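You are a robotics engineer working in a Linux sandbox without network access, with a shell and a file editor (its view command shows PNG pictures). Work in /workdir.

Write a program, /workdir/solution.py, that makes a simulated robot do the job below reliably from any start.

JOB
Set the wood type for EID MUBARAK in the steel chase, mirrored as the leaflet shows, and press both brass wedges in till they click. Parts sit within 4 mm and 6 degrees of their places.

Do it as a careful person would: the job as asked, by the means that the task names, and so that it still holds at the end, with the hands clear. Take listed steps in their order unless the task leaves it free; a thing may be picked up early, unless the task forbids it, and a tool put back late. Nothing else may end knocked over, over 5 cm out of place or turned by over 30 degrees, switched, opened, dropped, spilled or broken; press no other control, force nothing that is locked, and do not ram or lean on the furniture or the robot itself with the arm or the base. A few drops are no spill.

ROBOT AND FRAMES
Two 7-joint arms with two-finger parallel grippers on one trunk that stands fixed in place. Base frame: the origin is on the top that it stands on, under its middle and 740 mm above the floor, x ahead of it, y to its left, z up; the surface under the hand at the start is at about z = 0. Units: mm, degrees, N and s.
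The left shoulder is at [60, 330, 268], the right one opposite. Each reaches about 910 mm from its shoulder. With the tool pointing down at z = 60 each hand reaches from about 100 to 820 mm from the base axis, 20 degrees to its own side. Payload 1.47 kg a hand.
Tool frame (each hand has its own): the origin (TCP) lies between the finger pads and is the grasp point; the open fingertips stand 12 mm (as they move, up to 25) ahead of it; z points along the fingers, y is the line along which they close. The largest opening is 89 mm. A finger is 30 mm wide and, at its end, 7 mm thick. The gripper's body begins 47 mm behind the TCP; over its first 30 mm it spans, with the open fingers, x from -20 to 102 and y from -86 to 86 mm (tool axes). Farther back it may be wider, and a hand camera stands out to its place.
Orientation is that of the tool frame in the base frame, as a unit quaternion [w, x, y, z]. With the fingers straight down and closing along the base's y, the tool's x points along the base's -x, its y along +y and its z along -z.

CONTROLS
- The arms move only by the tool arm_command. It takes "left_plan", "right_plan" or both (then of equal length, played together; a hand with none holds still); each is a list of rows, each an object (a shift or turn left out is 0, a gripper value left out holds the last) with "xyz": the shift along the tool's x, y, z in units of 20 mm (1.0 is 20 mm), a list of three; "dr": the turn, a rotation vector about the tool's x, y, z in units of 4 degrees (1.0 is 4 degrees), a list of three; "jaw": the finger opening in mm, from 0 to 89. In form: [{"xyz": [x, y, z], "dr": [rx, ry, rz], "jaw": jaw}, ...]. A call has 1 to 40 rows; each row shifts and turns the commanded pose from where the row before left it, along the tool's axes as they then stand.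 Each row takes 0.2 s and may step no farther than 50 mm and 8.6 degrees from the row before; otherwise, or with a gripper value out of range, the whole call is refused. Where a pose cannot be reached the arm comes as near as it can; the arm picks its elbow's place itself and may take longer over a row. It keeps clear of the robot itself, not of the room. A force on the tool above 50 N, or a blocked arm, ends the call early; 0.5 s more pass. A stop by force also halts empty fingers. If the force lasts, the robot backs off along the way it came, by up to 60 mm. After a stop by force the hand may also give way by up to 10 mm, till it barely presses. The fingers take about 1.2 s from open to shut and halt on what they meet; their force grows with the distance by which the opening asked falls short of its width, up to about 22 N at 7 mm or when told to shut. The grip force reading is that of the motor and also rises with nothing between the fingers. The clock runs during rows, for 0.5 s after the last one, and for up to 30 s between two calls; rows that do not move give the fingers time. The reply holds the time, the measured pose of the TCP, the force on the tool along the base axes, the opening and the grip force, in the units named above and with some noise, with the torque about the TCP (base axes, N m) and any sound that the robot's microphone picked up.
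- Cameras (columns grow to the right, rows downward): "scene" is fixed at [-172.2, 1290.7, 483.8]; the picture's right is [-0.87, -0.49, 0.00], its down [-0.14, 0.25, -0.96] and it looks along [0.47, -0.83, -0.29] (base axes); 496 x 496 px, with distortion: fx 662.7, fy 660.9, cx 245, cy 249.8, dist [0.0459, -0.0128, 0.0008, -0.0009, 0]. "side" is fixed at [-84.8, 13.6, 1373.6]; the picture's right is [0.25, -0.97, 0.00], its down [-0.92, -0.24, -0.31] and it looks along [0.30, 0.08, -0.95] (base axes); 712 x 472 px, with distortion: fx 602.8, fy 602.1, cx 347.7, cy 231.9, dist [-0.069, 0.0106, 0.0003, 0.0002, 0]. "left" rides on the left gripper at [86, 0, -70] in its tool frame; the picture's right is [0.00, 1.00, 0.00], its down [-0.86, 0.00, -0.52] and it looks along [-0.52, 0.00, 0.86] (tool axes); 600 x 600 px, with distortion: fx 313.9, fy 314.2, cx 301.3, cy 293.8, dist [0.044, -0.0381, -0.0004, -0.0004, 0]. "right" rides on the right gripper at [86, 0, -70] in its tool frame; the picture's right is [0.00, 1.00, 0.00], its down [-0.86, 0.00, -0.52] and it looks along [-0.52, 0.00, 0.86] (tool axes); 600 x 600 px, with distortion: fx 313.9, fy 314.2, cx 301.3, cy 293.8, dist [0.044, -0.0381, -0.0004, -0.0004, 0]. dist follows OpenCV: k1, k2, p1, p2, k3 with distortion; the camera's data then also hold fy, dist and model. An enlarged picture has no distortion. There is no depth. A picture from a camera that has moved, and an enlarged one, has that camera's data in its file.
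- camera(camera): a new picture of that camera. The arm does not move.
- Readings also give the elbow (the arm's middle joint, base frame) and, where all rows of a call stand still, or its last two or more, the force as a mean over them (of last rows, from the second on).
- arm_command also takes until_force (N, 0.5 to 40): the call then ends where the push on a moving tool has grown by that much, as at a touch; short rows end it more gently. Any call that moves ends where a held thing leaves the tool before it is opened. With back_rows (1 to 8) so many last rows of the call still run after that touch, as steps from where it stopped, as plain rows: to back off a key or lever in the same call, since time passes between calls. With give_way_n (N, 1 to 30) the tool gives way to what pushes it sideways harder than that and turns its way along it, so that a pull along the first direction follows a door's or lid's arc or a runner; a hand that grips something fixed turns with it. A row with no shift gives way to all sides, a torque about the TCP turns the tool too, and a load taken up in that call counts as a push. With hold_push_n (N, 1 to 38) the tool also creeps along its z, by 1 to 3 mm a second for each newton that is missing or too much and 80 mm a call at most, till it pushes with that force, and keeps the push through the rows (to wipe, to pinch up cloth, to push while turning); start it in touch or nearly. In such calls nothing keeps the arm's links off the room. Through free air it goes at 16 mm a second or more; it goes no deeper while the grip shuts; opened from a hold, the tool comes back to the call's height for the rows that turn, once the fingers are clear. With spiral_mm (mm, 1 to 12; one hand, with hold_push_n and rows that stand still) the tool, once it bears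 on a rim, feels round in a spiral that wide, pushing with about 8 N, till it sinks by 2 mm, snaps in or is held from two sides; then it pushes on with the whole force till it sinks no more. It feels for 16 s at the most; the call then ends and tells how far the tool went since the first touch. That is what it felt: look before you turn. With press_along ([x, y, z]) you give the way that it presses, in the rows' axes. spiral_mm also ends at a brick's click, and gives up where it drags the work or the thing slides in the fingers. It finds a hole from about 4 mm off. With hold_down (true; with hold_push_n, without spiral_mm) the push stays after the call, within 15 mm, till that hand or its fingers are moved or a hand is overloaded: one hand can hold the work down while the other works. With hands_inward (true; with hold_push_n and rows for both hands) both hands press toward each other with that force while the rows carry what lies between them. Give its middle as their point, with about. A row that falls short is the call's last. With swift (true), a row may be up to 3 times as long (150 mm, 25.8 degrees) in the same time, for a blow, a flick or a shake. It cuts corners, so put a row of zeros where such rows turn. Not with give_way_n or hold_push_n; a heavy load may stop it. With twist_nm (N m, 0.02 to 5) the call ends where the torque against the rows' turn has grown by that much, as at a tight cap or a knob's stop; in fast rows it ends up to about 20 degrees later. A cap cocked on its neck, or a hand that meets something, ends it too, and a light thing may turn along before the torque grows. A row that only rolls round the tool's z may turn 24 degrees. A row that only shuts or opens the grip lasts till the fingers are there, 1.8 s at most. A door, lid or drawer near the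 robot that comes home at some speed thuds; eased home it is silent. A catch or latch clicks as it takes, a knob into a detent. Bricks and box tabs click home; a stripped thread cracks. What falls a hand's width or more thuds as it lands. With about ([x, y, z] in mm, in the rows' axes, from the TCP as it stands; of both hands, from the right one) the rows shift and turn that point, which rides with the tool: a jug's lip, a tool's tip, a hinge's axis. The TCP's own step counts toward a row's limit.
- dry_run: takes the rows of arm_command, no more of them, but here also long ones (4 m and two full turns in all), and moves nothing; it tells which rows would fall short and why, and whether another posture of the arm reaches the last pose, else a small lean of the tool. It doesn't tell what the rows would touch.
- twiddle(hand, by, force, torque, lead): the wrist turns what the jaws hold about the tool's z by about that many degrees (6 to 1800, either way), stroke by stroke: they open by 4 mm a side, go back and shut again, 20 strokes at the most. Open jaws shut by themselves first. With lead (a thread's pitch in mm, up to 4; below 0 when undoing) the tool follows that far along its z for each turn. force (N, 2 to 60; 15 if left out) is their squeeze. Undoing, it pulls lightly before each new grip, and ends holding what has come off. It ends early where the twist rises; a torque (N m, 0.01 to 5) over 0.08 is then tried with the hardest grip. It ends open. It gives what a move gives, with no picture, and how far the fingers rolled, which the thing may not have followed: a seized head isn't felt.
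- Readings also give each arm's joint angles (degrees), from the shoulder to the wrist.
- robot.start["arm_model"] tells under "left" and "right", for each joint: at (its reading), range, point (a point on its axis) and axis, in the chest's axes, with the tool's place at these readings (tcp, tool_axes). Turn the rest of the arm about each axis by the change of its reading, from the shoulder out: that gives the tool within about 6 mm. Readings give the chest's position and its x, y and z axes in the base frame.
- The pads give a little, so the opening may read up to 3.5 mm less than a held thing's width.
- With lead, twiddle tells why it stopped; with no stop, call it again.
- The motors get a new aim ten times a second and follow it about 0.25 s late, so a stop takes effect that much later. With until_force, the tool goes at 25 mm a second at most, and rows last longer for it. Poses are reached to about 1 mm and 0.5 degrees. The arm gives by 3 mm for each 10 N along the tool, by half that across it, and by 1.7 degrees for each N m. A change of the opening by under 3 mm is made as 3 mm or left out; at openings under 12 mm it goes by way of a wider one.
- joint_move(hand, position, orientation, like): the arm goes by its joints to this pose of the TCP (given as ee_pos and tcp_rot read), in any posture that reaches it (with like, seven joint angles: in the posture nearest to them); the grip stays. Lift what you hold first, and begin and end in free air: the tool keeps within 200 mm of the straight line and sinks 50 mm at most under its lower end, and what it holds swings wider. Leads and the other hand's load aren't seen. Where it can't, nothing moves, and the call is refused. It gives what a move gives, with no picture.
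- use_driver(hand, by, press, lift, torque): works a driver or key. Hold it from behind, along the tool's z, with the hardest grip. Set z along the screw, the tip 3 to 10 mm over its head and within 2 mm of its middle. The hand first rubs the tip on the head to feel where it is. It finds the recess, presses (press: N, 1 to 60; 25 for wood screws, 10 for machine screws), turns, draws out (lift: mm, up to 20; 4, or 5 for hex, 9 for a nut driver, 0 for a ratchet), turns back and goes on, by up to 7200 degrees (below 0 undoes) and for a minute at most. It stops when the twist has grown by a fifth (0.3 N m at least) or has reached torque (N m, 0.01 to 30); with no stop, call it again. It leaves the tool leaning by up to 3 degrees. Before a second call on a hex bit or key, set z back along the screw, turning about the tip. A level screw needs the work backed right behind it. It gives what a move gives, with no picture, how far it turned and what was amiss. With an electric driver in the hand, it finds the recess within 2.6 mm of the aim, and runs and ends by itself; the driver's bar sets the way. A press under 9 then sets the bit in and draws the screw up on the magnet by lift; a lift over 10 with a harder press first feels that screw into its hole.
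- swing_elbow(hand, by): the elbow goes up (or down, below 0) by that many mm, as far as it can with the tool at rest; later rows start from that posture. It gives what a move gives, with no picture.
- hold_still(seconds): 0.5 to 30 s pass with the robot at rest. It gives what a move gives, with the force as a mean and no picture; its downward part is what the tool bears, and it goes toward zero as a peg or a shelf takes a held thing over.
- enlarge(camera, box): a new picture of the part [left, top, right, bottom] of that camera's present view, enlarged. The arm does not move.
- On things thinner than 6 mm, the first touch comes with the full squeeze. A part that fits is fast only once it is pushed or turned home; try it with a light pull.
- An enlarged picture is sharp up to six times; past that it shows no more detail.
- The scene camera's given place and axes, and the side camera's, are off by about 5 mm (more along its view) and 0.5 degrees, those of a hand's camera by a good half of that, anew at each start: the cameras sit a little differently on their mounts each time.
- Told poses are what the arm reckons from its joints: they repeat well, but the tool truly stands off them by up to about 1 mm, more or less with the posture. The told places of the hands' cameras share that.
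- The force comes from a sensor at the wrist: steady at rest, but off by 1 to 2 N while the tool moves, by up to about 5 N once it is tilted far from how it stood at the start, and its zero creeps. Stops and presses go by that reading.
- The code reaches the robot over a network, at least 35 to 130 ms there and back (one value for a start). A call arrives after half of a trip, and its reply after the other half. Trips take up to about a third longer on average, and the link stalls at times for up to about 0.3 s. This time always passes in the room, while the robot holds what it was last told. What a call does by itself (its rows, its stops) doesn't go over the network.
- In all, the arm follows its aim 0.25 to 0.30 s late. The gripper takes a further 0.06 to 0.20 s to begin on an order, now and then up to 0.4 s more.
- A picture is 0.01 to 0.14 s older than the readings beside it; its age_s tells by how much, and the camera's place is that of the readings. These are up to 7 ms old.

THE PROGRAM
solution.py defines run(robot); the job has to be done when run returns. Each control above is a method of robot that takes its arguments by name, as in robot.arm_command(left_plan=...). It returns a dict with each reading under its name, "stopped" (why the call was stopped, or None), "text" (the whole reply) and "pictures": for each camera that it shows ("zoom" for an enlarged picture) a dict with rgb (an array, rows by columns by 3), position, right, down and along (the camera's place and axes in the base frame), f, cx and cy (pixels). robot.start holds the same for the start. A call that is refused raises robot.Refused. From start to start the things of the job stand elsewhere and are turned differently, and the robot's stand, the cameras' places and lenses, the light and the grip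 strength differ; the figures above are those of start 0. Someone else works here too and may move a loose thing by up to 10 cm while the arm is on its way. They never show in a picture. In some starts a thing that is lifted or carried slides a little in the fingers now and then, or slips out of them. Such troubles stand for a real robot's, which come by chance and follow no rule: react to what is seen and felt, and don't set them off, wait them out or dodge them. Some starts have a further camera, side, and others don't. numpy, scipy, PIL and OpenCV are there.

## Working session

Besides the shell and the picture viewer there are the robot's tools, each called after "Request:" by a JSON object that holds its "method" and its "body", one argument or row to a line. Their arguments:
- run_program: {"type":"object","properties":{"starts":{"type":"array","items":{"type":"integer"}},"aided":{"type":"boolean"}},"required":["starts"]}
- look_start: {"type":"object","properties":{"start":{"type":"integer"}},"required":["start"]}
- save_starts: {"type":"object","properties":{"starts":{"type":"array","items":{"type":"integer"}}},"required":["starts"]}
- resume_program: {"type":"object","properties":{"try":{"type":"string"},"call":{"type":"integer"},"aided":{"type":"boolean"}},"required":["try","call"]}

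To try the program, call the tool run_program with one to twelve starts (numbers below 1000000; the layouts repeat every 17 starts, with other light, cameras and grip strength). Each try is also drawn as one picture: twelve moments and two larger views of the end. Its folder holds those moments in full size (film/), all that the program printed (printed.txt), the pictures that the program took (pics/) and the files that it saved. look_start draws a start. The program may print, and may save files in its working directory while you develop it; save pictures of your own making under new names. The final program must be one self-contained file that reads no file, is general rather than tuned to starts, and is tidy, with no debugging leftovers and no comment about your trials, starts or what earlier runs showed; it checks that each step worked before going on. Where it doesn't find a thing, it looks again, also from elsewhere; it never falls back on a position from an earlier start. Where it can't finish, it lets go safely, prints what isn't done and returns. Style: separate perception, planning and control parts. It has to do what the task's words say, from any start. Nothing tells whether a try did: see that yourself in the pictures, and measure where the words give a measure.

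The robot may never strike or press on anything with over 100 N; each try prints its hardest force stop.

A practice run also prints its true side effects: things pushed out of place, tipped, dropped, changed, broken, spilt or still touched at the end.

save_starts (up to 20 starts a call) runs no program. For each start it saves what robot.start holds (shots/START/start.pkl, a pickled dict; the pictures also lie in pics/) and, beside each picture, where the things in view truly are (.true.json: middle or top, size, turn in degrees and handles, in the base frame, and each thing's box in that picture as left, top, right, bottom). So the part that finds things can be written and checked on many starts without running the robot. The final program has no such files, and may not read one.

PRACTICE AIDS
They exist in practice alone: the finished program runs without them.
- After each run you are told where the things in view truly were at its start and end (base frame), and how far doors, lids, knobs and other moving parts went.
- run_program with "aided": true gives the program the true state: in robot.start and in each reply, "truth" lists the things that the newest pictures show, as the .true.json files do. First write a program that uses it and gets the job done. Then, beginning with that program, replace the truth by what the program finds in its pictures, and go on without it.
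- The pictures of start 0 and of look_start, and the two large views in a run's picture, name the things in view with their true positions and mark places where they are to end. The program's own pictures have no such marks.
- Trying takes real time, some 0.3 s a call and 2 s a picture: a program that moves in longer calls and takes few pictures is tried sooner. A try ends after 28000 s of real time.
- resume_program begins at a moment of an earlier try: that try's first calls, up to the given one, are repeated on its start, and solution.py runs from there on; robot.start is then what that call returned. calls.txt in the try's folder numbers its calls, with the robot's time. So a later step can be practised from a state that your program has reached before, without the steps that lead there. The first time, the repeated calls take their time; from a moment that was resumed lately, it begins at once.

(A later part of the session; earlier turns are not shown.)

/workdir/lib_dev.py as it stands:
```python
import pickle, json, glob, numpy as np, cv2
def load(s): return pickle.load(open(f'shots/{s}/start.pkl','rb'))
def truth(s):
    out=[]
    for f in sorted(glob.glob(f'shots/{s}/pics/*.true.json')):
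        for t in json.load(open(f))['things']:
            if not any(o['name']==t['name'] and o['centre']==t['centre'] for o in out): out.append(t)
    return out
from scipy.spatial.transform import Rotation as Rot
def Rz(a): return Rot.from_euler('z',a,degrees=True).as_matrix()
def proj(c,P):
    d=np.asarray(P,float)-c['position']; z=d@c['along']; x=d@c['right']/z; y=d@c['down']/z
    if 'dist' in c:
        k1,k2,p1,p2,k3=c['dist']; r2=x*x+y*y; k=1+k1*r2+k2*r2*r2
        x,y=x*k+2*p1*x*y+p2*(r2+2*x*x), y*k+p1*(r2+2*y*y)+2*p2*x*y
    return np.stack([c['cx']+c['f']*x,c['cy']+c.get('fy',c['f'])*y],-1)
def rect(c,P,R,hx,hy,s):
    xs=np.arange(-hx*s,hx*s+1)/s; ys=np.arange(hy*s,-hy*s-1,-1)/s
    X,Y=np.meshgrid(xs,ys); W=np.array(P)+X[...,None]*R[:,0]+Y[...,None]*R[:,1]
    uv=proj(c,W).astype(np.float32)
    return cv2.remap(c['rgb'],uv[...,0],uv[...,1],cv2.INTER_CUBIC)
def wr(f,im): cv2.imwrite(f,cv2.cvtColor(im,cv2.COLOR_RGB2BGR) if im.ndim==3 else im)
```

```bash
cd /workdir && cat src/22_steps.py src/30_control.py
```

```text
# ---- Grasps, and the steps that bring a part to its place ----

SIDES = ("left", "right")
DOWNWARD = np.diag([-1.0, 1.0, -1.0, 1.0])
HOVER, LIFT, CLEAR_HEIGHT, SIDE_GAP = 72.0, 44.0, 64.0, 3.5
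Grasp = namedtuple("Grasp", "pose width opening")
Step = namedtuple("Step", "cost side grasp goal final posture key")


def lean_of(poses):
    return np.degrees(np.arccos(np.clip(-poses[..., 2, 2], -1, 1)))


def grasps_across(kind, axis, heading, flip):
    """Tool poses in a part's frame that close across one of its axes and come from one heading round that
    axis, with their costs. They differ in how deep and how far aside they hold it."""
    half = HALF[kind]
    closing, above = np.eye(3)[axis], np.eye(3)[1 if axis == 2 else 2]
    ahead = -apply(turn(closing, heading), above)
    across = closing * (-1 if flip else 1)
    axes = np.column_stack([np.cross(across, ahead), across, ahead])
    usual = 13 - half[2]
    depth, aside = grid(usual + np.array([0, 2, 4.5, 7]), np.arange(-12, 12.1, 1.0)).reshape(-1, 2).T
    tips = np.outer(aside, axes[:, 0]) - np.outer(depth, ahead)
    face = grid(*[np.arange(0.75 - h, h, 1.5) if k != axis else [0] for k, h in enumerate(half)]).reshape(-1, 3)
    face = face[face[:, 2] < half[2] - RELIEF * (kind != "wedge")]
    on_pad = (face - tips[:, None]) @ axes
    area = np.sum((np.abs(on_pad[..., 0]) < FINGER_HALF_WIDTH) & (on_pad[..., 2] < 0), 1) * 1.5 ** 2
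    poses = np.repeat(pose_of(axes=axes)[None], len(tips), 0)
    poses[:, :3, 3] = tips - tip_reach(2 * half[axis]) * ahead
    costs = 0.1 * np.abs(aside) + 0.4 * (depth - usual) + 100 / np.maximum(area, 1)
    return poses[area > 55], costs[area > 55]


def approach_of(tool):
    """The poses from the grasp back to where the hand hovers and looks."""
    return between(tool, tool @ shift(z=-HOVER))


def lift_of(tool, height=LIFT):
    return between(tool, shift(z=height) @ tool)


def entry_of(kind, goal):
    """Where a part goes down into its slot, before it is slid home."""
    return goal @ shift(x=-SIDE_GAP * (kind != "wedge"))


class Planner:
    """Chooses what the arms do, from what the scene holds and where the arms are."""

    def __init__(self, start, scene, postures):
        self.arms = {side: Arm(start, side) for side in SIDES}
        self.scene, self.postures = scene, postures

    def robot_balls(self, side, posture):
        arm = self.arms[side]
        hand = np.vstack([BODY_BALLS, [(0, y, z, 32) for y in (-50, 0, 50) for z in (-5, -45)]])
        return np.vstack([arm.column, arm.balls(posture), placed_balls(arm.forward(posture)[0], hand)])

    def space(self, side, opening=FULL_OPENING, without=None, load=None, beside_parked=False):
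        other = SIDES[1 - SIDES.index(side)]
        posture = self.parking(other)[0] if beside_parked else self.postures[other]
        return Space(self.arms[side], backdrop(self.scene.leaflet), self.scene.boxes(without),
                     np.vstack([MAST_BALLS, self.robot_balls(other, posture)]), opening, load)

    def parking(self, side):
        """Folded postures that face away from the work, the best first."""
        postures = np.array([(-heading, -25, 0, 125, 0, 80, np.clip(self.postures[side][6], -140, 140))
                             for heading in (80, 60, 100, 120, 135, 150, 40)], float)
        space = Space(self.arms[side], backdrop(self.scene.leaflet), [], MAST_BALLS)
        return postures[np.argsort(-np.minimum(space.slack(postures), 10), kind="stable")]

    def is_parked(self, side):
        return np.abs(self.postures[side] - self.parking(side)[0])[:6].max() < 15

    def effort(self, side, postures):
        """About how long it takes until this arm is in each of the postures."""
        other = SIDES[1 - SIDES.index(side)]
        return np.abs(postures - self.postures[side]).max(-1) / JOINT_SPEED + 4 * (not self.is_parked(other))

    def look(self, poses, sides=SIDES, costs=None):
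        """The side and posture that take a hand most easily to one of the poses, with the pose's index."""
        options = []
        for side in sides:
            space = self.space(side, beside_parked=True)
            for k in np.flatnonzero(space.hand_slack(np.array(poses)) > 12):
                postures, _, discomfort = space.stances(poses[k], most=6)
                totals = discomfort + self.effort(side, postures) + (0 if costs is None else costs[k])
                options += [(total, side, posture, k) for total, posture in zip(totals, postures)]
        return [option[1:] for option in sorted(options, key=lambda option: option[0])]

    def holds(self, part, axes, rest):
        """The ways to hold a part that suit both how it lies and how it is to rest, the cheapest first."""
        found = []
        for axis, heading in itertools.product(axes, range(0, 360, 15)):
            ahead = -apply(turn(np.eye(3)[axis], heading), np.eye(3)[1 if axis == 2 else 2])
            leans = [np.degrees(np.arccos(np.clip(-pose[2, :3] @ ahead, -1, 1))) for pose in (part.pose, rest)]
            if max(leans) < 62 and min(leans) < 47:
                found += [((leans[0] / 22) ** 2 + (leans[1] / 22) ** 2, (axis, heading, flip)) for flip in (0, 1)]
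        return sorted(found)

    def steps(self, part, goals, final, axes, refused):
        """Steps that take a part to one of the goals in one go. The goals share their way up."""
        found = []
        for lean_cost, hold in self.holds(part, axes, goals[0]):
            if lean_cost > min((step.cost for step in found), default=np.inf) - 4:
                break
            poses, costs = grasps_across(part.kind, *hold)
            width = 2 * HALF[part.kind][hold[0]]
            for side in SIDES:
                if len(poses) and (side, hold, final) not in refused:
                    found += self.steps_with(side, part, poses, costs + lean_cost, width, goals, final, hold)
        return sorted(found, key=lambda step: step.cost)

    def steps_with(self, side, part, poses, costs, width, goals, final, hold):
        if distance(part.pose, shift(*self.arms[side].shoulder)) > 900:
            return []
        wide, narrow, shut = (self.space(side, width + room, part, beside_parked=True) for room in (13, 7, 0))
        slacks = [space.hand_slack(part.pose @ poses) for space in (wide, narrow)]
        roomy = slacks[0] > np.minimum(slacks[1] - 1, 2)
        slack = np.minimum(np.where(roomy, *slacks), shut.hand_slack(part.pose @ poses) + 1)
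        costs = np.where(slack > 0, costs + 0.4 * np.maximum(3 - slack, 0) + 1.0 * ~roomy, np.inf)
        steps, picks = [], {}
        for rank, goal in enumerate(goals):
            if len(steps) >= 3 or not np.isfinite(costs.min()):
                break
            slack = np.minimum(shut.hand_slack(goal @ poses), narrow.hand_slack(goal @ poses))
            totals = np.where(slack > (0 if final else 1), costs + 0.8 * np.maximum(0.8 - slack, 0), np.inf)
            k = totals.argmin()
            if not np.isfinite(totals[k]):
                continue
            pick, put = part.pose @ poses[k], goal @ poses[k]
            if k not in picks:
                free = narrow.hand_slack(np.vstack([approach_of(pick), lift_of(pick)])).min() > 0
                picks[k] = narrow.stances(pick, approach_of(pick)) if free else ([], [], [])
            low, high, pick_costs = picks[k]
            if not len(low):
                break
            there, _, put_costs = narrow.stances(put, lift_of(put, LIFT + 20))
            if len(there) and narrow.hand_slack(lift_of(put)).min() > 0:
                onward = (np.abs(low[:, None] - there).max(-1) / 30 + put_costs).min(1)
                total = totals[k] + pick_costs + self.effort(side, high) + onward + 0.05 * rank
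                grasp = Grasp(poses[k], width, width + (13 if roomy[k] else 7))
                steps.append(Step(total.min(), side, grasp, goal, final, high[total.argmin()], (side, hold, final)))
        return steps

    def spots(self, part):
        """Free places on the table between the things, the handiest first."""
        places = TABLE[::2, ::2].reshape(-1, 3)
        places = places[self.scene.is_on_table(places)]
        room = np.min([box_distance(box, places) for box in self.scene.boxes(part) + [backdrop(self.scene.leaflet)[0][0]]]
                      + [np.linalg.norm(places, axis=1) - 110], 0)
        chase = self.scene.chase[:3, 3]
        awkward = [np.abs(np.linalg.norm((p - arm.shoulder)[..., :2], axis=-1) - 400).clip(100) / 100
                   for p in (places, chase) for arm in self.arms.values()]
        costs = (np.minimum(awkward[0] + awkward[2], awkward[1] + awkward[3]) * 2 - np.minimum(room, 80) / 20
                 + np.linalg.norm(places - chase, axis=1) / 250 + np.linalg.norm(places - part.pose[:3, 3], axis=1) / 400)
        costs[room < np.linalg.norm(HALF[part.kind][:2]) + 10] = np.inf
        chosen = []
        while len(chosen) < 8 and costs.min(initial=np.inf) < np.inf:
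            chosen.append(places[costs.argmin()])
            costs[np.linalg.norm(places - chosen[-1], axis=1) < 60] = np.inf
        return chosen

    def next_step(self, part, goal, refused=()):
        """The step that sets a part at its goal or else, where none does, one that puts it down better."""
        direct = self.steps(part, [goal], True, [1], refused)
        if direct and direct[0].cost < 30:
            return direct[0]
        upright = part.pose[2, 2] > -0.5
        ups = [Z] if upright else [X, -X, Y, -Y]
        for up in ups + [upper_axis(part.pose)]:
            rest = level(part.pose, up)
            axes = [k for k in (1, 0, 2) if not up[k] and abs(part.pose[2, k]) < 0.6 and (k < 2 or part.kind == "wedge")]
            for spot in self.spots(part):
                goals = [shift(*spot[:2], np.abs(up) @ HALF[part.kind]) @ turn(Z, yaw) @ rest
                         for yaw in (0, 40, -40, 80, -80, 120, -120, 160, -160)]
                for step in self.steps(part, goals, False, axes, refused)[:3]:
                    if up[2] < 1 or self.can_set(part, step.goal, goal):
                        return step
        return direct[0] if direct else None

    def can_set(self, part, pose, goal):
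        real, part.pose = part.pose, pose
        steps = self.steps(part, [goal], True, [1], ())
        part.pose = real
        return bool(steps) and steps[0].cost < 28

    def pressing(self, wedge):
        """The side, and the posture above and the pose at which shut fingertips touch a wedge's top; or None."""
        top = apply(wedge.pose, HALF["wedge"] * Z)
        options = []
        for side, flip, lean in itertools.product(SIDES, (0, 180), (0, 10, -10, 28, -28)):
            axes = flat(0, 0, 0, yaw_of(self.scene.chase)) @ turn(Y, lean) @ turn(Z, flip) @ DOWNWARD
            edge = turn(Z, flip)[:3, :3] @ X * FINGER_HALF_WIDTH * (1 if lean >= 0 else -1)
            aside = apply(turn(Z, yaw_of(self.scene.chase)), X * (0 if lean else HALF["wedge"][0] - 2.5))
            touch = shift(*top + aside) @ axes @ shift(edge[0], 0, -tip_reach(0))
            space = self.space(side, 0, wedge, beside_parked=True)
            if space.hand_slack(touch[None])[0] > -0.5:
                _, postures, costs = space.stances(touch, lift_of(touch, CLEAR_HEIGHT))
                costs = costs + self.effort(side, postures) + (lean / 5) ** 2
                options += [(cost, side, (posture, touch)) for cost, posture in zip(costs, postures)]
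        return min(options, key=lambda option: option[0])[1:] if options else None


def looking(eye, heading, slant, mount):
    """The tool pose that puts a hand's camera at the eye, looking down with a slant toward a heading."""
    axes = turn(Z, heading) @ DOWNWARD @ turn(Y, np.degrees(np.arctan2(-mount[0, 2], mount[2, 2])) - slant)
    return shift(*eye) @ axes @ shift(*-mount[:3, 3])


def survey_poses(unseen, height, mount, tried):
    """Tool poses from which a hand's camera sees much that is unseen, and costs for seeing less."""
    offsets = grid(*[np.arange(-50, 51) * TABLE_STEP] * 2, [0])[:, :, 0]
    options = []
    for heading in range(0, 360, 45):
        ahead, aside, _ = np.moveaxis(apply(turn(Z, -heading), offsets), -1, 0) / (height - 20)
        view = (ahead > -0.38) & (ahead < 0.55) & (np.abs(aside) < 0.72 + 0.25 * ahead)
        gains = cv2.filter2D(unseen.astype(np.float32), -1, view.astype(np.float32), borderType=cv2.BORDER_CONSTANT)
        options += [(gain, place, heading) for gain, place in zip(gains[::11, ::11].ravel(), TABLE[::11, ::11].reshape(-1, 3))]
    options = sorted((option for option in options if option[0] > 0.01 * unseen.sum() + 1), key=lambda option: -option[0])
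    options = options[:30] + options[30:300:9]
    poses = [(looking(place + height * Z, heading, 17, mount), 16 * (1 - gain / options[0][0])) for gain, place, heading in options]
    poses = [(pose, cost) for pose, cost in poses
             if all(distance(pose, old) > 100 or angle_between(pose, old) > 60 for old in tried)]
    return [pose for pose, _ in poses], [cost for _, cost in poses]


def end_views(pose, mount, tried):
    """Tool poses from which a hand's camera sees a wedge's tapered profile, and costs for seeing it less well."""
    length = np.degrees(np.arctan2(pose[1, 1], pose[0, 1]))
    views = []
    for end, askew, (slant, cost), roll in itertools.product((0, 180), (0, 25, -25), ((38, 0), (28, 1)), (0, 90, -90)):
        heading = length + end + askew
        sight = apply(turn(Z, heading) @ turn(Y, -slant), -Z)
        tool = looking(pose[:3, 3] - 215 * sight, heading + roll, 20 if roll else slant + 6, mount)
        if all(distance(tool, old) > 70 for old in tried):
            views.append((tool, cost + abs(askew) / 12 + abs(roll) / 45))
    return [tool for tool, _ in views], [cost for _, cost in views]


# ======================================================================================
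# Control
# ======================================================================================

class Hands:
    """The two arms with their grippers and cameras. Moves give the reason for a stop, or None."""

    def __init__(self, robot):
        self.robot = robot
        self.postures, self.sounds = {}, []
        self.note(robot.start)
        self.aims = {side: self.tool(side) for side in SIDES}
        self.lenses = {side: robot.start["pictures"][side] for side in SIDES}
        self.told_mounts = {side: inverse(self.tool(side)) @ Picture.told_pose(self.lenses[side]) for side in SIDES}
        self.mounts = dict(self.told_mounts)

    def note(self, reply):
        self.reply = reply
        self.postures.update({side: np.array(reply[side + "_joint angles"]) for side in SIDES})
        if reply.get("heard"):
            self.sounds.append(str(reply["heard"]))
        return reply.get("stopped")

    def tool(self, side):
        quaternion = np.roll(self.reply[side + "_tcp_rot"], -1)
        return pose_of(self.reply[side + "_ee_pos"], Rotation.from_quat(quaternion).as_matrix())

    def opening(self, side):
        return self.reply[side + "_opening"]

    def holds(self, side, width):
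        return -4.5 < self.opening(side) - width < 2.5

    def calibrate(self, side, shots):
        """Finds the camera's true place on its hand from the open fingers in its pictures."""
        pictures = [Picture(shot, self.told_mounts[side]) for shot in shots]
        found = fit(pictures, finger_rims(), np.eye(4), (4, 4, 4, 0.02, 0.02, 0.02), 6.0)
        if share(found) > 0.7:
            self.mounts[side] = shift(*-found.pose[:3, 3]) @ self.told_mounts[side]
        return share(found) > 0.7

    def shoot(self, camera):
        reply = self.robot.camera(camera=camera)
        self.note(reply)
        return reply["pictures"][camera]

    def as_picture(self, side, shot):
        tool = Picture.told_pose(shot) @ inverse(self.told_mounts[side])
        return Picture(shot, tool @ self.mounts[side], hand_boxes(tool, self.opening(side)))

    def picture(self, side, middle=None, radius=None):
        """A picture from a hand's camera: all that it sees, or enlarged to this radius round a point."""
        if middle is None:
            return self.as_picture(side, self.shoot(side))
        view = Picture(self.lenses[side], self.tool(side) @ self.mounts[side])
        half = int(np.clip(radius / view.pixel_size(middle), 50, view.size.min() / 2))
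        column, row = np.clip(view.project(middle), half, view.size - half).astype(int).tolist()
        reply = self.robot.enlarge(camera=side, box=[column - half, row - half, column + half, row + half])
        self.note(reply)
        return self.as_picture(side, reply["pictures"]["zoom"])

    def tool_in(self, side, picture):
        return picture.pose @ inverse(self.mounts[side])

    def rows(self, side, poses):
        rows, last = [], self.aims[side]
        for pose in poses:
            for stage in between(last, pose, 45):
                change, last = inverse(last) @ stage, stage
                rows.append({"xyz": (change[:3, 3] / 20).tolist(), "dr": (turn_vector(change) / 4).tolist()})
        return rows

    def can_follow(self, side, poses):
        reply = self.robot.dry_run(**{side + "_plan": self.rows(side, poses)[:40]})
        return not any("fall short" in key for key in reply)

    def follow(self, side, poses, jaw=None, until_force=None):
        rows = self.rows(side, poses)
        if jaw is not None:
            rows[0]["jaw"] = float(jaw)
        options = {} if until_force is None else {"until_force": until_force}
        stop = None
        while rows and not stop:
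            stop = self.note(self.robot.arm_command(**{side + "_plan": rows[:40]}, **options))
            rows = rows[40:]
        tool = self.tool(side)
        if stop or distance(tool, poses[-1]) > 3 or angle_between(tool, poses[-1]) > 2.5:
            self.aims[side] = tool
            return stop or "fell short"
        self.aims[side] = poses[-1]
        return None

    def joint_move(self, side, pose, posture):
        quaternion = np.roll(Rotation.from_matrix(pose[:3, :3]).as_quat(), 1)
        try:
            stop = self.note(self.robot.joint_move(hand=side, position=pose[:3, 3].tolist(),
                                                   orientation=quaternion.tolist(), like=posture.tolist()))
        except self.robot.Refused:
            return "refused"
        arrived = not stop and distance(self.tool(side), pose) < 3
        self.aims[side] = pose if arrived else self.tool(side)
        return None if arrived else stop or "fell short"

    def set_jaw(self, side, opening):
        return self.note(self.robot.arm_command(**{side + "_plan": [{"jaw": float(np.clip(opening, 0, FULL_OPENING))}]}))
```

```bash
cd /workdir && cat src/40_job.py; cat dev/common.py dev/mk.py
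```

```text
# ======================================================================================
# The job
# ======================================================================================

TOUCH_FORCE, PRESS_FORCES = 6.0, (30.0, 39.0)
RELEASE_ROOM = 8.0


class CannotFinish(Exception):
    pass


class Job:
    def __init__(self, robot):
        self.start = robot.start
        self.hands = Hands(robot)
        self.scene = Scene()
        self.planner = Planner(robot.start, self.scene, self.hands.postures)
        self.clicked = []

    # ---- Getting about ----

    def travel(self, side, posture, pose=None, load=None):
        """Takes an arm to a posture by joint moves; tells whether it got there."""
        arm, avoid = self.planner.arms[side], []
        for _ in range(5):
            space = self.planner.space(side, self.hands.opening(side), load=load)
            route = space.joint_route(self.hands.postures[side], posture, avoid)
            if route is None:
                return False
            for via in route:
                before, last = self.hands.postures[side], np.array_equal(via, posture)
                stop = self.hands.joint_move(side, pose if last and pose is not None else arm.forward(via)[0], via)
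                if stop == "refused":
                    avoid.append(np.array([before, via]))
                    break
                if stop or last:
                    return not stop
                if np.abs(self.hands.postures[side] - via).max() > 10:
                    break
        return False

    def park(self, side):
        return self.planner.is_parked(side) or any(self.travel(side, posture) for posture in self.planner.parking(side)[:2])

    def reach(self, side, posture, pose):
        """Brings an empty hand to a pose, with the other arm out of its way."""
        self.park(SIDES[1 - SIDES.index(side)])
        if np.abs(self.hands.postures[side] - posture).max() < 20:
            poses = between(self.hands.aims[side], pose)
            if self.planner.space(side, self.hands.opening(side)).hand_slack(poses).min() > 3:
                if not self.hands.follow(side, poses):
                    return True
        return self.travel(side, posture, pose)

    def reach_any(self, poses, costs=None, sides=SIDES):
        """Brings a hand to one of the poses; gives its side and the pose's index, or None."""
        for side, posture, k in self.planner.look(poses, sides, costs)[:4]:
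            if self.reach(side, posture, poses[k]):
                return side, k
        return None

    def carry(self, side, part, above, put):
        """Takes a held part to the pose above its place, level where the arm can."""
        hands, width = self.hands, self.hands.opening(side)
        load = body(part.kind, inverse(hands.aims[side]) @ part.pose)
        space = self.planner.space(side, width, load=load)
        cost, poses = space.level_route(hands.postures[side], hands.aims[side], above, between(above, put))
        if cost < 20 and hands.can_follow(side, [*poses, put]):
            arrived = not hands.follow(side, poses)
        else:
            higher = shift(z=25) @ above
            _, postures, costs = space.stances(put, between(put, higher))
            costs = costs + self.planner.effort(side, postures)
            arrived = not hands.follow(side, lift_of(hands.aims[side], 25)) and any(
                hands.holds(side, width) and self.travel(side, postures[k], higher, load) for k in np.argsort(costs)[:3])
            arrived = arrived and not hands.follow(side, [above])
        part.pose = hands.aims[side] @ load.pose
        return arrived

    # ---- Looking ----

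    def well_seen(self, picture, steepest=50.0):
        balls = [np.vstack([arm.column, arm.balls(self.hands.postures[side])]) for side, arm in self.planner.arms.items()]
        balls += [b for side in SIDES for b in [placed_balls(self.hands.tool(side), BODY_BALLS)]
                  if np.linalg.norm(b[:, :3] - picture.eye, axis=1).min() > 30]
        return self.scene.well_seen(picture, np.vstack([MAST_BALLS, *balls]), steepest)

    def inspect(self, side, place, radius=85.0):
        """Takes a sharp picture round a place and brings the scene up to date with it."""
        picture = self.hands.picture(side, place, radius)
        self.scene.follow_chase(picture)
        self.scene.take_in(picture, self.well_seen(picture, 62))
        return picture

    def scan(self, side, picture, most=8):
        """Looks closer at all that may be an unknown part in a wide picture; gives the cells that it covers."""
        mask = self.well_seen(picture)
        self.scene.follow_chase(picture, search=True)
        looked_at = []
        for _ in range(most):
            spots = [place for _, place in self.scene.unknown_spots(picture, mask)
                     if all(np.linalg.norm(place - other) > 35 for other in looked_at)]
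            if not spots:
                break
            count = len(self.scene.parts)
            looked_at.append(spots[0])
            self.inspect(side, spots[0])
            if len(self.scene.parts) == count and len(looked_at) > 1 and most > 3:
                most = 0
                break
        return mask

    def search(self, unseen, found, height, pictures=None):
        """Looks over the table from a height, where most is unseen, until something is found."""
        unseen, tried = unseen.copy(), []
        enough = 0.015 * unseen.sum()
        while not found() and unseen.sum() > enough and len(tried) < 12:
            poses, costs = survey_poses(unseen, height, self.hands.mounts["left"], tried)
            choice = self.reach_any(poses, costs) if poses else None
            if choice is None:
                break
            tried.append(poses[choice[1]])
            picture = self.hands.picture(choice[0])
            unseen[self.scan(choice[0], picture)] = 0
            if pictures is not None:
                pictures.append(picture)
        return found()

    def likely_cells(self, near=None):
        """Weights for where on the table to look first: round a place, else before the leaflet."""
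        reach = np.min([np.linalg.norm((TABLE - arm.shoulder)[..., :2], axis=-1) for arm in self.planner.arms.values()], 0)
        cells = self.scene.open_table() & (reach > 75) & (reach < 800) & (np.linalg.norm(TABLE, axis=-1) > 80)
        if near is not None:
            return cells * (np.linalg.norm((TABLE - near)[..., :2], axis=-1) < 150) * 1.0
        x, y, _ = np.moveaxis(apply(inverse(self.scene.leaflet), TABLE), -1, 0)
        return cells * (TABLE[..., 0] > 60) * (np.abs(x) < 470) * (y > -470) * (y < 130) * 1.0

    def find_leaflet(self):
        """Calibrates the hands' cameras and finds the leaflet, raising and tilting the hands if need be."""
        hands, shots = self.hands, self.start["pictures"]
        fixed = [Picture(shot) for name, shot in shots.items() if name not in SIDES]
        taken = {side: [shots[side]] for side in SIDES}
        pictures = []
        for tilt, yaw in ((0, 0), (22, 0), (0, 35), (0, -70)):
            for side in SIDES:
                if tilt or yaw:
                    aim = hands.aims[side]
                    hands.follow(side, [shift(z=2 * tilt) @ shift(*aim[:3, 3]) @ turn(Z, yaw) @ pose_of(axes=aim[:3, :3]) @ turn(Y, -tilt)])
                    taken[side].append(hands.shoot(side))
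                hands.calibrate(side, taken[side])
                pictures.append(hands.as_picture(side, taken[side][-1]))
            self.scene.leaflet = find_leaflet(fixed + pictures)
            if self.scene.leaflet is not None:
                return pictures
        raise CannotFinish("the leaflet was not found")

    def survey(self):
        scene = self.scene
        pictures = self.find_leaflet()
        unseen = self.likely_cells()
        for side, picture in zip(SIDES, pictures[-2:]):
            unseen[self.scan(side, picture)] = 0
        self.search(unseen, lambda: False, 370, pictures)
        self.find(lambda: scene.chase is not None, "the chase")
        pose, matches = refine_leaflet(pictures, scene.leaflet)
        if matches.max() > 0.5:
            scene.leaflet = pose
        scene.boards = find_boards(pictures, scene.open_table() & ~scene.over_chase(TABLE, 4))

    def find(self, found, name, near=None):
        """Searches near a place first, then all over the table and from lower down."""
        if near is not None and self.search(self.likely_cells(near), found, 260):
            return
        for height in (330, 250):
            if self.search(self.likely_cells(), found, height):
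                return
        raise CannotFinish(name + " was not found")

    def study_wedge(self, wedge):
        """Looks along a wedge's length until it is sure which end is the tapered one."""
        tried = []
        while not wedge.sure and len(tried) < 3 and wedge in self.scene.parts:
            poses, costs = end_views(wedge.pose, self.hands.mounts["left"], tried)
            choice = self.reach_any(poses, costs)
            if choice is None:
                return
            tried.append(poses[choice[1]])
            picture = self.inspect(choice[0], wedge.pose[:3, 3], 55)
            if wedge in self.scene.parts:
                self.scene.find_taper(picture, wedge)

    # ---- Moving a part ----

    def pick(self, part, step):
        """Looks at a part from above it, grips and lifts it. Gives None when it holds it, else what was amiss."""
        hands, side, grasp = self.hands, step.side, step.grasp
        expected = part.pose
        if not self.reach(side, step.posture, approach_of(expected @ grasp.pose)[-1]):
            return "unreachable"
        self.inspect(side, expected[:3, 3])
        if part not in self.scene.parts or distance(part.pose, expected) > 9 or angle_between(part.pose, expected) > 9:
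            return "elsewhere"
        pick = part.pose @ grasp.pose
        way_in = approach_of(pick)[::-1][1:].tolist() + [pick]
        way_in = np.array(way_in)
        if self.planner.space(side, grasp.opening, part).hand_slack(way_in).min() < -0.8:
            return "elsewhere"
        if not hands.can_follow(side, [*way_in, *lift_of(pick)]):
            return "unreachable"
        if abs(hands.opening(side) - grasp.opening) > 2:
            hands.set_jaw(side, grasp.opening)
        hands.follow(side, way_in, until_force=TOUCH_FORCE)
        if distance(hands.tool(side), pick) < 2.5:
            hands.set_jaw(side, grasp.width - 10)
            if hands.holds(side, grasp.width):
                part.pose, part.held = hands.aims[side] @ inverse(grasp.pose), True
                hands.follow(side, lift_of(hands.aims[side], self.lift_height(part)))
                part.pose = hands.aims[side] @ inverse(grasp.pose)
                return None
            hands.set_jaw(side, grasp.opening)
        hands.follow(side, approach_of(hands.aims[side]))
        return "missed"

    def lift_height(self, part):
        return max(LIFT + CHASE_FLOOR - lowest(part.kind, part.pose), 20)

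    def put(self, part, step, slot):
        """Takes a held part to the step's goal and lowers it there; tells whether it stands there."""
        hands, scene, side = self.hands, self.scene, step.side
        in_hand, misses = inverse(step.grasp.pose), 0
        goal_in_chase = inverse(scene.chase) @ step.goal

        def poses():
            goal = scene.chase @ goal_in_chase if step.final else step.goal
            entry = entry_of(part.kind, goal) if step.final else goal
            return shift(z=LIFT) @ entry @ inverse(in_hand), entry @ inverse(in_hand), goal @ inverse(in_hand)

        for _ in range(6):
            above, entry, home = poses()
            if not hands.holds(side, step.grasp.width) or not self.carry(side, part, above, entry):
                return False
            picture = hands.picture(side)
            tool = hands.tool_in(side, picture)
            part.pose = tool @ in_hand
            if scene.follow_held(picture, part, tool):
                in_hand = inverse(tool) @ part.pose
            part.pose = hands.aims[side] @ in_hand
            if step.final and not scene.follow_chase(picture, search=True) and not self.find_chase_holding(side, part):
                return False
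            above, entry, home = poses()
            if distance(above, hands.aims[side]) > 10 or angle_between(above, hands.aims[side]) > 12:
                continue
            sink = 1.5 if not step.final else -1.2 if part.kind == "wedge" else -0.3
            bottom = shift(z=-sink) @ entry
            hands.follow(side, [shift(z=LIFT - 8) @ entry, *between(shift(z=LIFT - 8) @ entry, bottom, 5)], until_force=TOUCH_FORCE)
            part.pose = hands.aims[side] @ in_hand
            if not hands.holds(side, step.grasp.width):
                return False
            if hands.tool(side)[2, 3] - entry[2, 3] < (4.5 if part.kind == "wedge" else 2.5):
                if step.final and part.kind != "wedge":
                    slid = shift(*(home - entry)[:3, 3] * (1 + 0.3 / SIDE_GAP)) @ bottom
                    hands.follow(side, between(hands.aims[side], slid, 1.5), until_force=TOUCH_FORCE)
                    part.pose = hands.aims[side] @ in_hand
                return True
            misses += 1
            hands.follow(side, [shift(z=above[2, 3] - hands.aims[side][2, 3]) @ hands.aims[side]])
            part.pose = hands.aims[side] @ in_hand
        return False

    def find_chase_holding(self, side, part):
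        """Looks for the chase from higher up, with a part in the hand."""
        hands = self.hands
        in_hand = inverse(hands.aims[side]) @ part.pose
        for _ in range(2):
            higher = lift_of(hands.aims[side], 90)
            if not self.planner.space(side).can_follow(hands.postures[side], higher) or hands.follow(side, higher):
                return False
            part.pose = hands.aims[side] @ in_hand
            if self.scene.follow_chase(hands.picture(side), search=True):
                return True
        return False

    def put_aside(self, part, step):
        """Lowers a held part onto a free spot, as it hangs."""
        hands, side = self.hands, step.side
        in_hand = inverse(hands.aims[side]) @ part.pose
        up = upper_axis(part.pose)
        for spot in self.planner.spots(part):
            put = shift(*spot[:2], np.abs(up) @ HALF[part.kind]) @ level(part.pose, up) @ inverse(in_hand)
            if not hands.holds(side, step.grasp.width):
                return
            if self.planner.space(side, step.grasp.opening).hand_slack(put[None])[0] > 0:
                if self.carry(side, part, shift(z=LIFT) @ put, put):
                    hands.follow(side, between(hands.aims[side], shift(z=-1.5) @ put, 5), until_force=TOUCH_FORCE)
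                    part.pose = hands.aims[side] @ in_hand
                    return

    def take_step(self, part, step, slot):
        """Carries out a step and looks at where the part is then. Gives what was amiss, or None."""
        hands, scene, side = self.hands, self.scene, step.side
        amiss = self.pick(part, step)
        if amiss:
            return amiss
        if not self.put(part, step, slot):
            amiss = "unreachable"
            self.put_aside(part, step)
        part.held = False
        if not hands.holds(side, step.grasp.width):
            scene.parts.remove(part)
            amiss = "lost"
        hands.set_jaw(side, step.grasp.width + RELEASE_ROOM)
        hands.follow(side, lift_of(hands.aims[side], CLEAR_HEIGHT))
        self.inspect(side, part.pose[:3, 3] * (1, 1, 0) + 15 * Z, 110)
        return amiss

    # ---- Filling the chase ----

    def sits(self, part, slot):
        offset, angle = self.scene.misfit(part, slot)
        allowed = (2.5, 2.0, 4.0) if part.kind == "wedge" else (1.3, 2.0, 2.0)
        return bool(np.all(np.abs(offset) < allowed)) and angle < 4.5

    def fill(self, slot):
        """Brings a part of the slot's kind into it."""
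        scene, refused, last_seen = self.scene, [], None
        for _ in range(14):
            if not scene.loose(slot.kind):
                self.find(lambda: bool(scene.loose(slot.kind)), "the " + slot.kind, last_seen)
            goal = scene.chase @ slot.pose
            part = min(scene.loose(slot.kind), key=lambda loose: distance(loose.pose, goal))
            last_seen = part.pose[:3, 3]
            if self.sits(part, slot):
                part.slot = slot
                return
            if not part.sure:
                self.study_wedge(part)
                if part not in scene.parts:
                    continue
            step = self.planner.next_step(part, goal, refused)
            if step is None:
                break
            if self.take_step(part, step, slot) == "unreachable":
                refused.append(step.key)
            last_seen = part.pose[:3, 3]
        raise CannotFinish("the " + slot.kind + " could not be set")

    def press(self, slot):
        """Presses a wedge home with the shut fingertips until it clicks."""
        hands, wedge = self.hands, self.scene.in_slot(slot)
        for force in PRESS_FORCES:
            side, pose = self.planner.pressing(wedge) or (None, None)
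            if side is None:
                break
            posture, touch = pose
            hands.set_jaw(side, 0)
            if not self.reach(side, posture, lift_of(touch, CLEAR_HEIGHT)[-1]):
                continue
            heard = len(hands.sounds)
            near = shift(z=5) @ touch
            if not hands.follow(side, between(hands.aims[side], near), until_force=TOUCH_FORCE):
                hands.follow(side, between(near, shift(z=-4 - 0.3 * force) @ touch, 1), until_force=force)
            hands.follow(side, [lift_of(touch, CLEAR_HEIGHT)[-1]], jaw=47)
            if any(word in sound for sound in hands.sounds[heard:] for word in ("snap", "click")):
                self.clicked.append(slot)
                return
        raise CannotFinish("a wedge did not click")

    def run(self):
        self.survey()
        for slot in SLOTS:
            self.fill(slot)
            if slot.kind == "wedge":
                self.press(slot)

    def report(self):
        missing = [slot.kind for slot in SLOTS if self.scene.in_slot(slot) is None]
        return "not set: %s; wedges that clicked: %d of %d" % (", ".join(missing) or "nothing", len(self.clicked), len(LINES))


def run(robot):
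    job = Job(robot)
    try:
        job.run()
        print("Done: the type is set and both wedges have clicked.")
    except CannotFinish as reason:
        print("Not finished, as %s (%s)." % (reason, job.report()))
import sys,pickle,glob,json,time; sys.path[:0]=['/workdir','/workdir/dev']
import mk
open('/tmp/sol.py','w').write(mk.source()); sys.path.insert(0,'/tmp')
from sol import *
import sol
from lib_dev import load,truth,wr
np.set_printoptions(suppress=True,precision=2,linewidth=200)
def kind_of(n):
    w=n.split()
    return 'wedge' if 'wedge' in n else 'chase' if 'chase' in n else 'board' if 'board' in n else 'leaflet' if 'leaflet' in n else w[1].upper() if w[0]=='letter' else w[0]
def tpose(t):
    k=kind_of(t['name']); c=t['centre']
    if k in('chase','board'): return flat(c[0],c[1],0,t['yaw'])
    if k=='wedge': return flat(c[0],c[1],t['foot_top_z'][0]+7.5,t['yaw'])@turn(Y,-90) if t['tilt']>45 else flat(c[0],c[1],t['foot_top_z'][0]+10.5,t['yaw'])
    return flat(c[0],c[1],sum(t['foot_top_z'])/2,t['yaw'])
def draw(pic,items,k=1):
    im=cv2.resize(pic.rgb.astype(np.uint8),None,fx=k,fy=k,interpolation=cv2.INTER_CUBIC)
    for shape,pose,col in items:
        p,_,_=shape.edges(apply(inverse(pose),pic.eye)); p=apply(pose,p); p=p[pic.sees(p)]
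        for u in (pic.project(p)+.5)*k-.5: cv2.circle(im,(int(u[0]*16),int(u[1]*16)),16,col,-1,cv2.LINE_AA,4)
    return im
def tile(ims,n,sz,labels=None):
    out=[]
    for i,im in enumerate(ims):
        k=sz/max(im.shape[:2]); im=cv2.resize(im,None,fx=k,fy=k,interpolation=cv2.INTER_AREA if k<1 else cv2.INTER_CUBIC)
        c=np.zeros((sz,sz,3),np.uint8); c[:im.shape[0],:im.shape[1]]=im[:sz,:sz]
        if labels: cv2.putText(c,str(labels[i]),(3,14),0,0.45,(0,255,255),1)
        out.append(c)
    while len(out)%n: out.append(out[0]*0)
    return np.vstack([np.hstack(out[i:i+n]) for i in range(0,len(out),n)])
def pk(f): return pickle.load(open(f,'rb'))
def show(p): return f'{p[:3,3]} yaw {yaw_of(p):.1f} z {p[:3,2]}'
import glob,sys
def source(extra=()):
    return ''.join(open(f).read() for f in sorted(glob.glob('/workdir/src/*.py'))+list(extra))
if __name__=='__main__':
    open('/workdir/solution.py','w').write(source(sys.argv[1:]))
```

View /workdir/start0/pics/000_right.png

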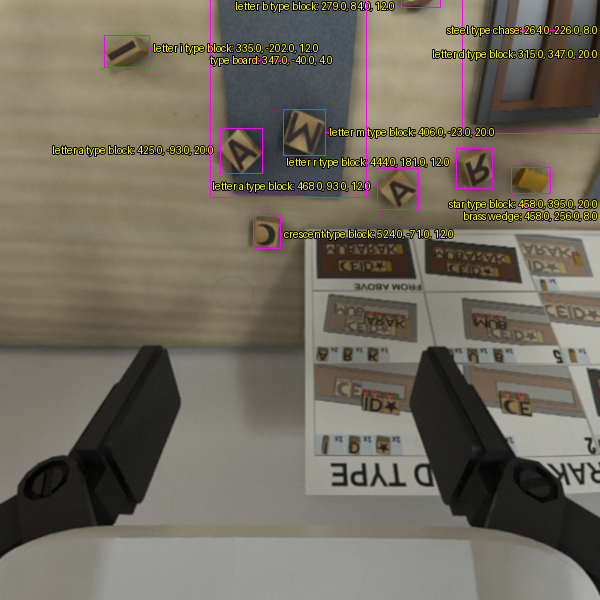

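```bash
cd /workdir && cat dev/base.py | head -70; cat lib_dev.py dev/lib_dev.py 2>/dev/null | head -40; ls runs/008_start3 runs/008_start3/pics | head -60; cat runs/008_start3/calls.txt | head -20
```

```text
import numpy as np, cv2, json, time, pickle
from scipy.spatial.transform import Rotation as Rot
def q2R(q): return Rot.from_quat([q[1],q[2],q[3],q[0]]).as_matrix()
def R2q(R):
    q=Rot.from_matrix(R).as_quat(); return [float(q[3]),float(q[0]),float(q[1]),float(q[2])]
DOWN=np.diag([-1.,1,-1])
def Rz(a): return Rot.from_euler('z',a,degrees=True).as_matrix()
def Ry(a): return Rot.from_euler('y',a,degrees=True).as_matrix()
def Rx(a): return Rot.from_euler('x',a,degrees=True).as_matrix()
def tool(yaw,pitch=0): return Rz(yaw)@DOWN@Ry(pitch)
np.set_printoptions(suppress=True)
def tip(o): return 25.5-55+np.sqrt(55**2-((o-18)/2)**2)
class Bot:
    def __init__(s,robot):
        s.r=robot; s.last=robot.start; s.n=0; s.cmd={h:s.pose(h) for h in ('left','right')}; s.K={h:Kin(robot.start,h) for h in ('left','right')}
    def pose(s,h): return np.array(s.last[h+'_ee_pos']), q2R(s.last[h+'_tcp_rot'])
    def rows(s,h,p,R,step=45,jaw=None):
        p0,R0=s.cmd[h]; p=np.array(p,float)
        rv=Rot.from_matrix(R0.T@R).as_rotvec(degrees=True)
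        n=int(max(1,np.ceil(np.linalg.norm(p-p0)/step),np.ceil(np.linalg.norm(rv)/8)))
        out=[]
        for i in range(n):
            Ri=R0@Rot.from_rotvec(rv*i/n,degrees=True).as_matrix()
            row={'xyz':list(Ri.T@(p-p0)/n/20),'dr':list(rv/n/4)}
            if jaw is not None: row['jaw']=jaw
            out.append(row)
        return out
    def go(s,h,p,R,step=45,jaw=None,hold=0,**kw):
        t=time.time()
        s.last=s.r.arm_command(**{h+'_plan':s.rows(h,p,R,step,jaw)+[{'xyz':[0,0,0]}]*hold},**kw)
        pp,RR=s.pose(h)
        if s.last['stopped']:
            p0=s.cmd[h][0]; d=np.array(p)-p0; k=np.clip((pp-p0)@d/max(d@d,1e-9),0,1); s.cmd[h]=(p0+k*d,R)
        else: s.cmd[h]=(np.array(p,float),R)
        for k in s.last:
            if 'sound' in k or 'hear' in k: print('SOUND',k,s.last[k])
        print('go',np.round(p,1),np.round(pp-p,1),round(np.degrees(Rot.from_matrix(R.T@RR).magnitude()),1),'F',s.last[h+'_contact_force'],'open',s.last[h+'_opening'],s.last[h+'_gripper_force'],str(s.last['stopped'])[:20])
        return s.last
    def save(s,name,p):
        cv2.imwrite(name+'.png', cv2.cvtColor(p['rgb'], cv2.COLOR_RGB2BGR))
        pickle.dump(p,open(name+'.pkl','wb'))
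    def zoom(s,name,cam,P,half):
        c=s.r.camera(camera=cam)['pictures'][cam]
        d=np.array(P)-c['position']; z=d@c['along']
        u=c['cx']+c['f']*(d@c['right'])/z; v=c['cy']+c['f']*(d@c['down'])/z; k=half*c['f']/z
        r=s.r.enlarge(camera=cam,box=[max(0,int(u-k)),max(0,int(v-k)),min(c['rgb'].shape[1],int(u+k)),min(c['rgb'].shape[0],int(v+k))])
        s.save(name,r['pictures']['zoom']); s.save(name+'_full',c)
        return r

    def jm(s,h,p,R):
        K=s.K[h]; best=None
        for j7 in (-150,-50,50,150):
          for j3 in (0,-60,60):
            pref=np.radians([0,-10,j3,120,0,60,j7]); q,e=K.ik(np.array(p,float),R,pref,pref)
            c=e*1000+abs(q[2])*.3+abs(q[4])*.3+abs(q[6])*.2
            if best is None or c<best[0]: best=(c,q,e)
        c,q,e=best
        s.last=s.r.joint_move(hand=h,position=list(map(float,p)),orientation=R2q(R),like=list(np.degrees(q)))
        s.cmd[h]=(np.array(p,float),R)
        print('jm',np.round(np.degrees(q),1),round(e,4),'->',s.last[h+'_joint angles'],s.last[h+'_ee_pos'],s.last['stopped'])
    def jaw(s,h,o):
        s.last=s.r.arm_command(**{h+'_plan':[{'jaw':o}]}); print('jaw',o,s.last[h+'_opening'],s.last[h+'_gripper_force'],s.last[h+'_contact_force'],s.last['stopped'],s.last['t'])
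    def truth(s,name):
        for c in ('side',):
            T=s.r.camera(camera=c).get('truth',[])
        print('  TRUTH',[(t['centre'],t['yaw'],t['tilt'],t['foot_top_z']) for t in T if name in t['name']])
        return [t for t in T if name in t['name']]
import pickle, json, glob, numpy as np, cv2
def load(s): return pickle.load(open(f'shots/{s}/start.pkl','rb'))
def truth(s):
    out=[]
    for f in sorted(glob.glob(f'shots/{s}/pics/*.true.json')):
        for t in json.load(open(f))['things']:
            if not any(o['name']==t['name'] and o['centre']==t['centre'] for o in out): out.append(t)
    return out
from scipy.spatial.transform import Rotation as Rot
def Rz(a): return Rot.from_euler('z',a,degrees=True).as_matrix()
def proj(c,P):
    d=np.asarray(P,float)-c['position']; z=d@c['along']; x=d@c['right']/z; y=d@c['down']/z
    if 'dist' in c:
        k1,k2,p1,p2,k3=c['dist']; r2=x*x+y*y; k=1+k1*r2+k2*r2*r2
        x,y=x*k+2*p1*x*y+p2*(r2+2*x*x), y*k+p1*(r2+2*y*y)+2*p2*x*y
    return np.stack([c['cx']+c['f']*x,c['cy']+c.get('fy',c['f'])*y],-1)
def rect(c,P,R,hx,hy,s):
    xs=np.arange(-hx*s,hx*s+1)/s; ys=np.arange(hy*s,-hy*s-1,-1)/s
    X,Y=np.meshgrid(xs,ys); W=np.array(P)+X[...,None]*R[:,0]+Y[...,None]*R[:,1]
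    uv=proj(c,W).astype(np.float32)
    return cv2.remap(c['rgb'],uv[...,0],uv[...,1],cv2.INTER_CUBIC)
def wr(f,im): cv2.imwrite(f,cv2.cvtColor(im,cv2.COLOR_RGB2BGR) if im.ndim==3 else im)
runs/008_start3:
Ba.pkl
Ba.png
Ba_full.pkl
Ba_full.png
Bb.pkl
Bb.png
Bb_full.pkl
Bb_full.png
Bc.pkl
Bc.png
Bc_full.pkl
Bc_full.png
Bs.pkl
Bs.png
Bs_full.pkl
Bs_full.png
Ia.pkl
Ia.png
Ia_full.pkl
Ia_full.png
Ib.pkl
Ib.png
Ib_full.pkl
Ib_full.png
Ic.pkl
Ic.png
Ic_full.pkl
Ic_full.png
L.pkl
L.png
L_full.pkl
L_full.png
calls.txt
film
film.png
pics
printed.txt
solution.py

runs/008_start3/pics:
000_left.json
000_left.png
000_right.json
000_right.png
000_scene.json
000_scene.png
000_side.json
000_side.png
007_right.json
007_right.png
008_zoom.json
008_zoom.png
012_right.json
012_right.png
013_zoom.json
013_zoom.png
018_right.json
018_right.png
019_zoom.json
1 3.1 s arm_command
2 5.8 s joint_move
3 7.4 s arm_command
4 8.9 s arm_command
5 10.3 s arm_command
6 10.3 s camera
7 10.4 s enlarge
8 11.8 s arm_command
9 13.1 s arm_command
10 13.1 s camera
11 13.2 s enlarge
12 16.3 s arm_command
13 17.3 s arm_command
14 18.8 s arm_command
15 18.9 s camera
16 18.9 s enlarge
17 19.0 s camera
18 19.1 s enlarge
19 20.3 s arm_command
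20 21.3 s arm_command
```

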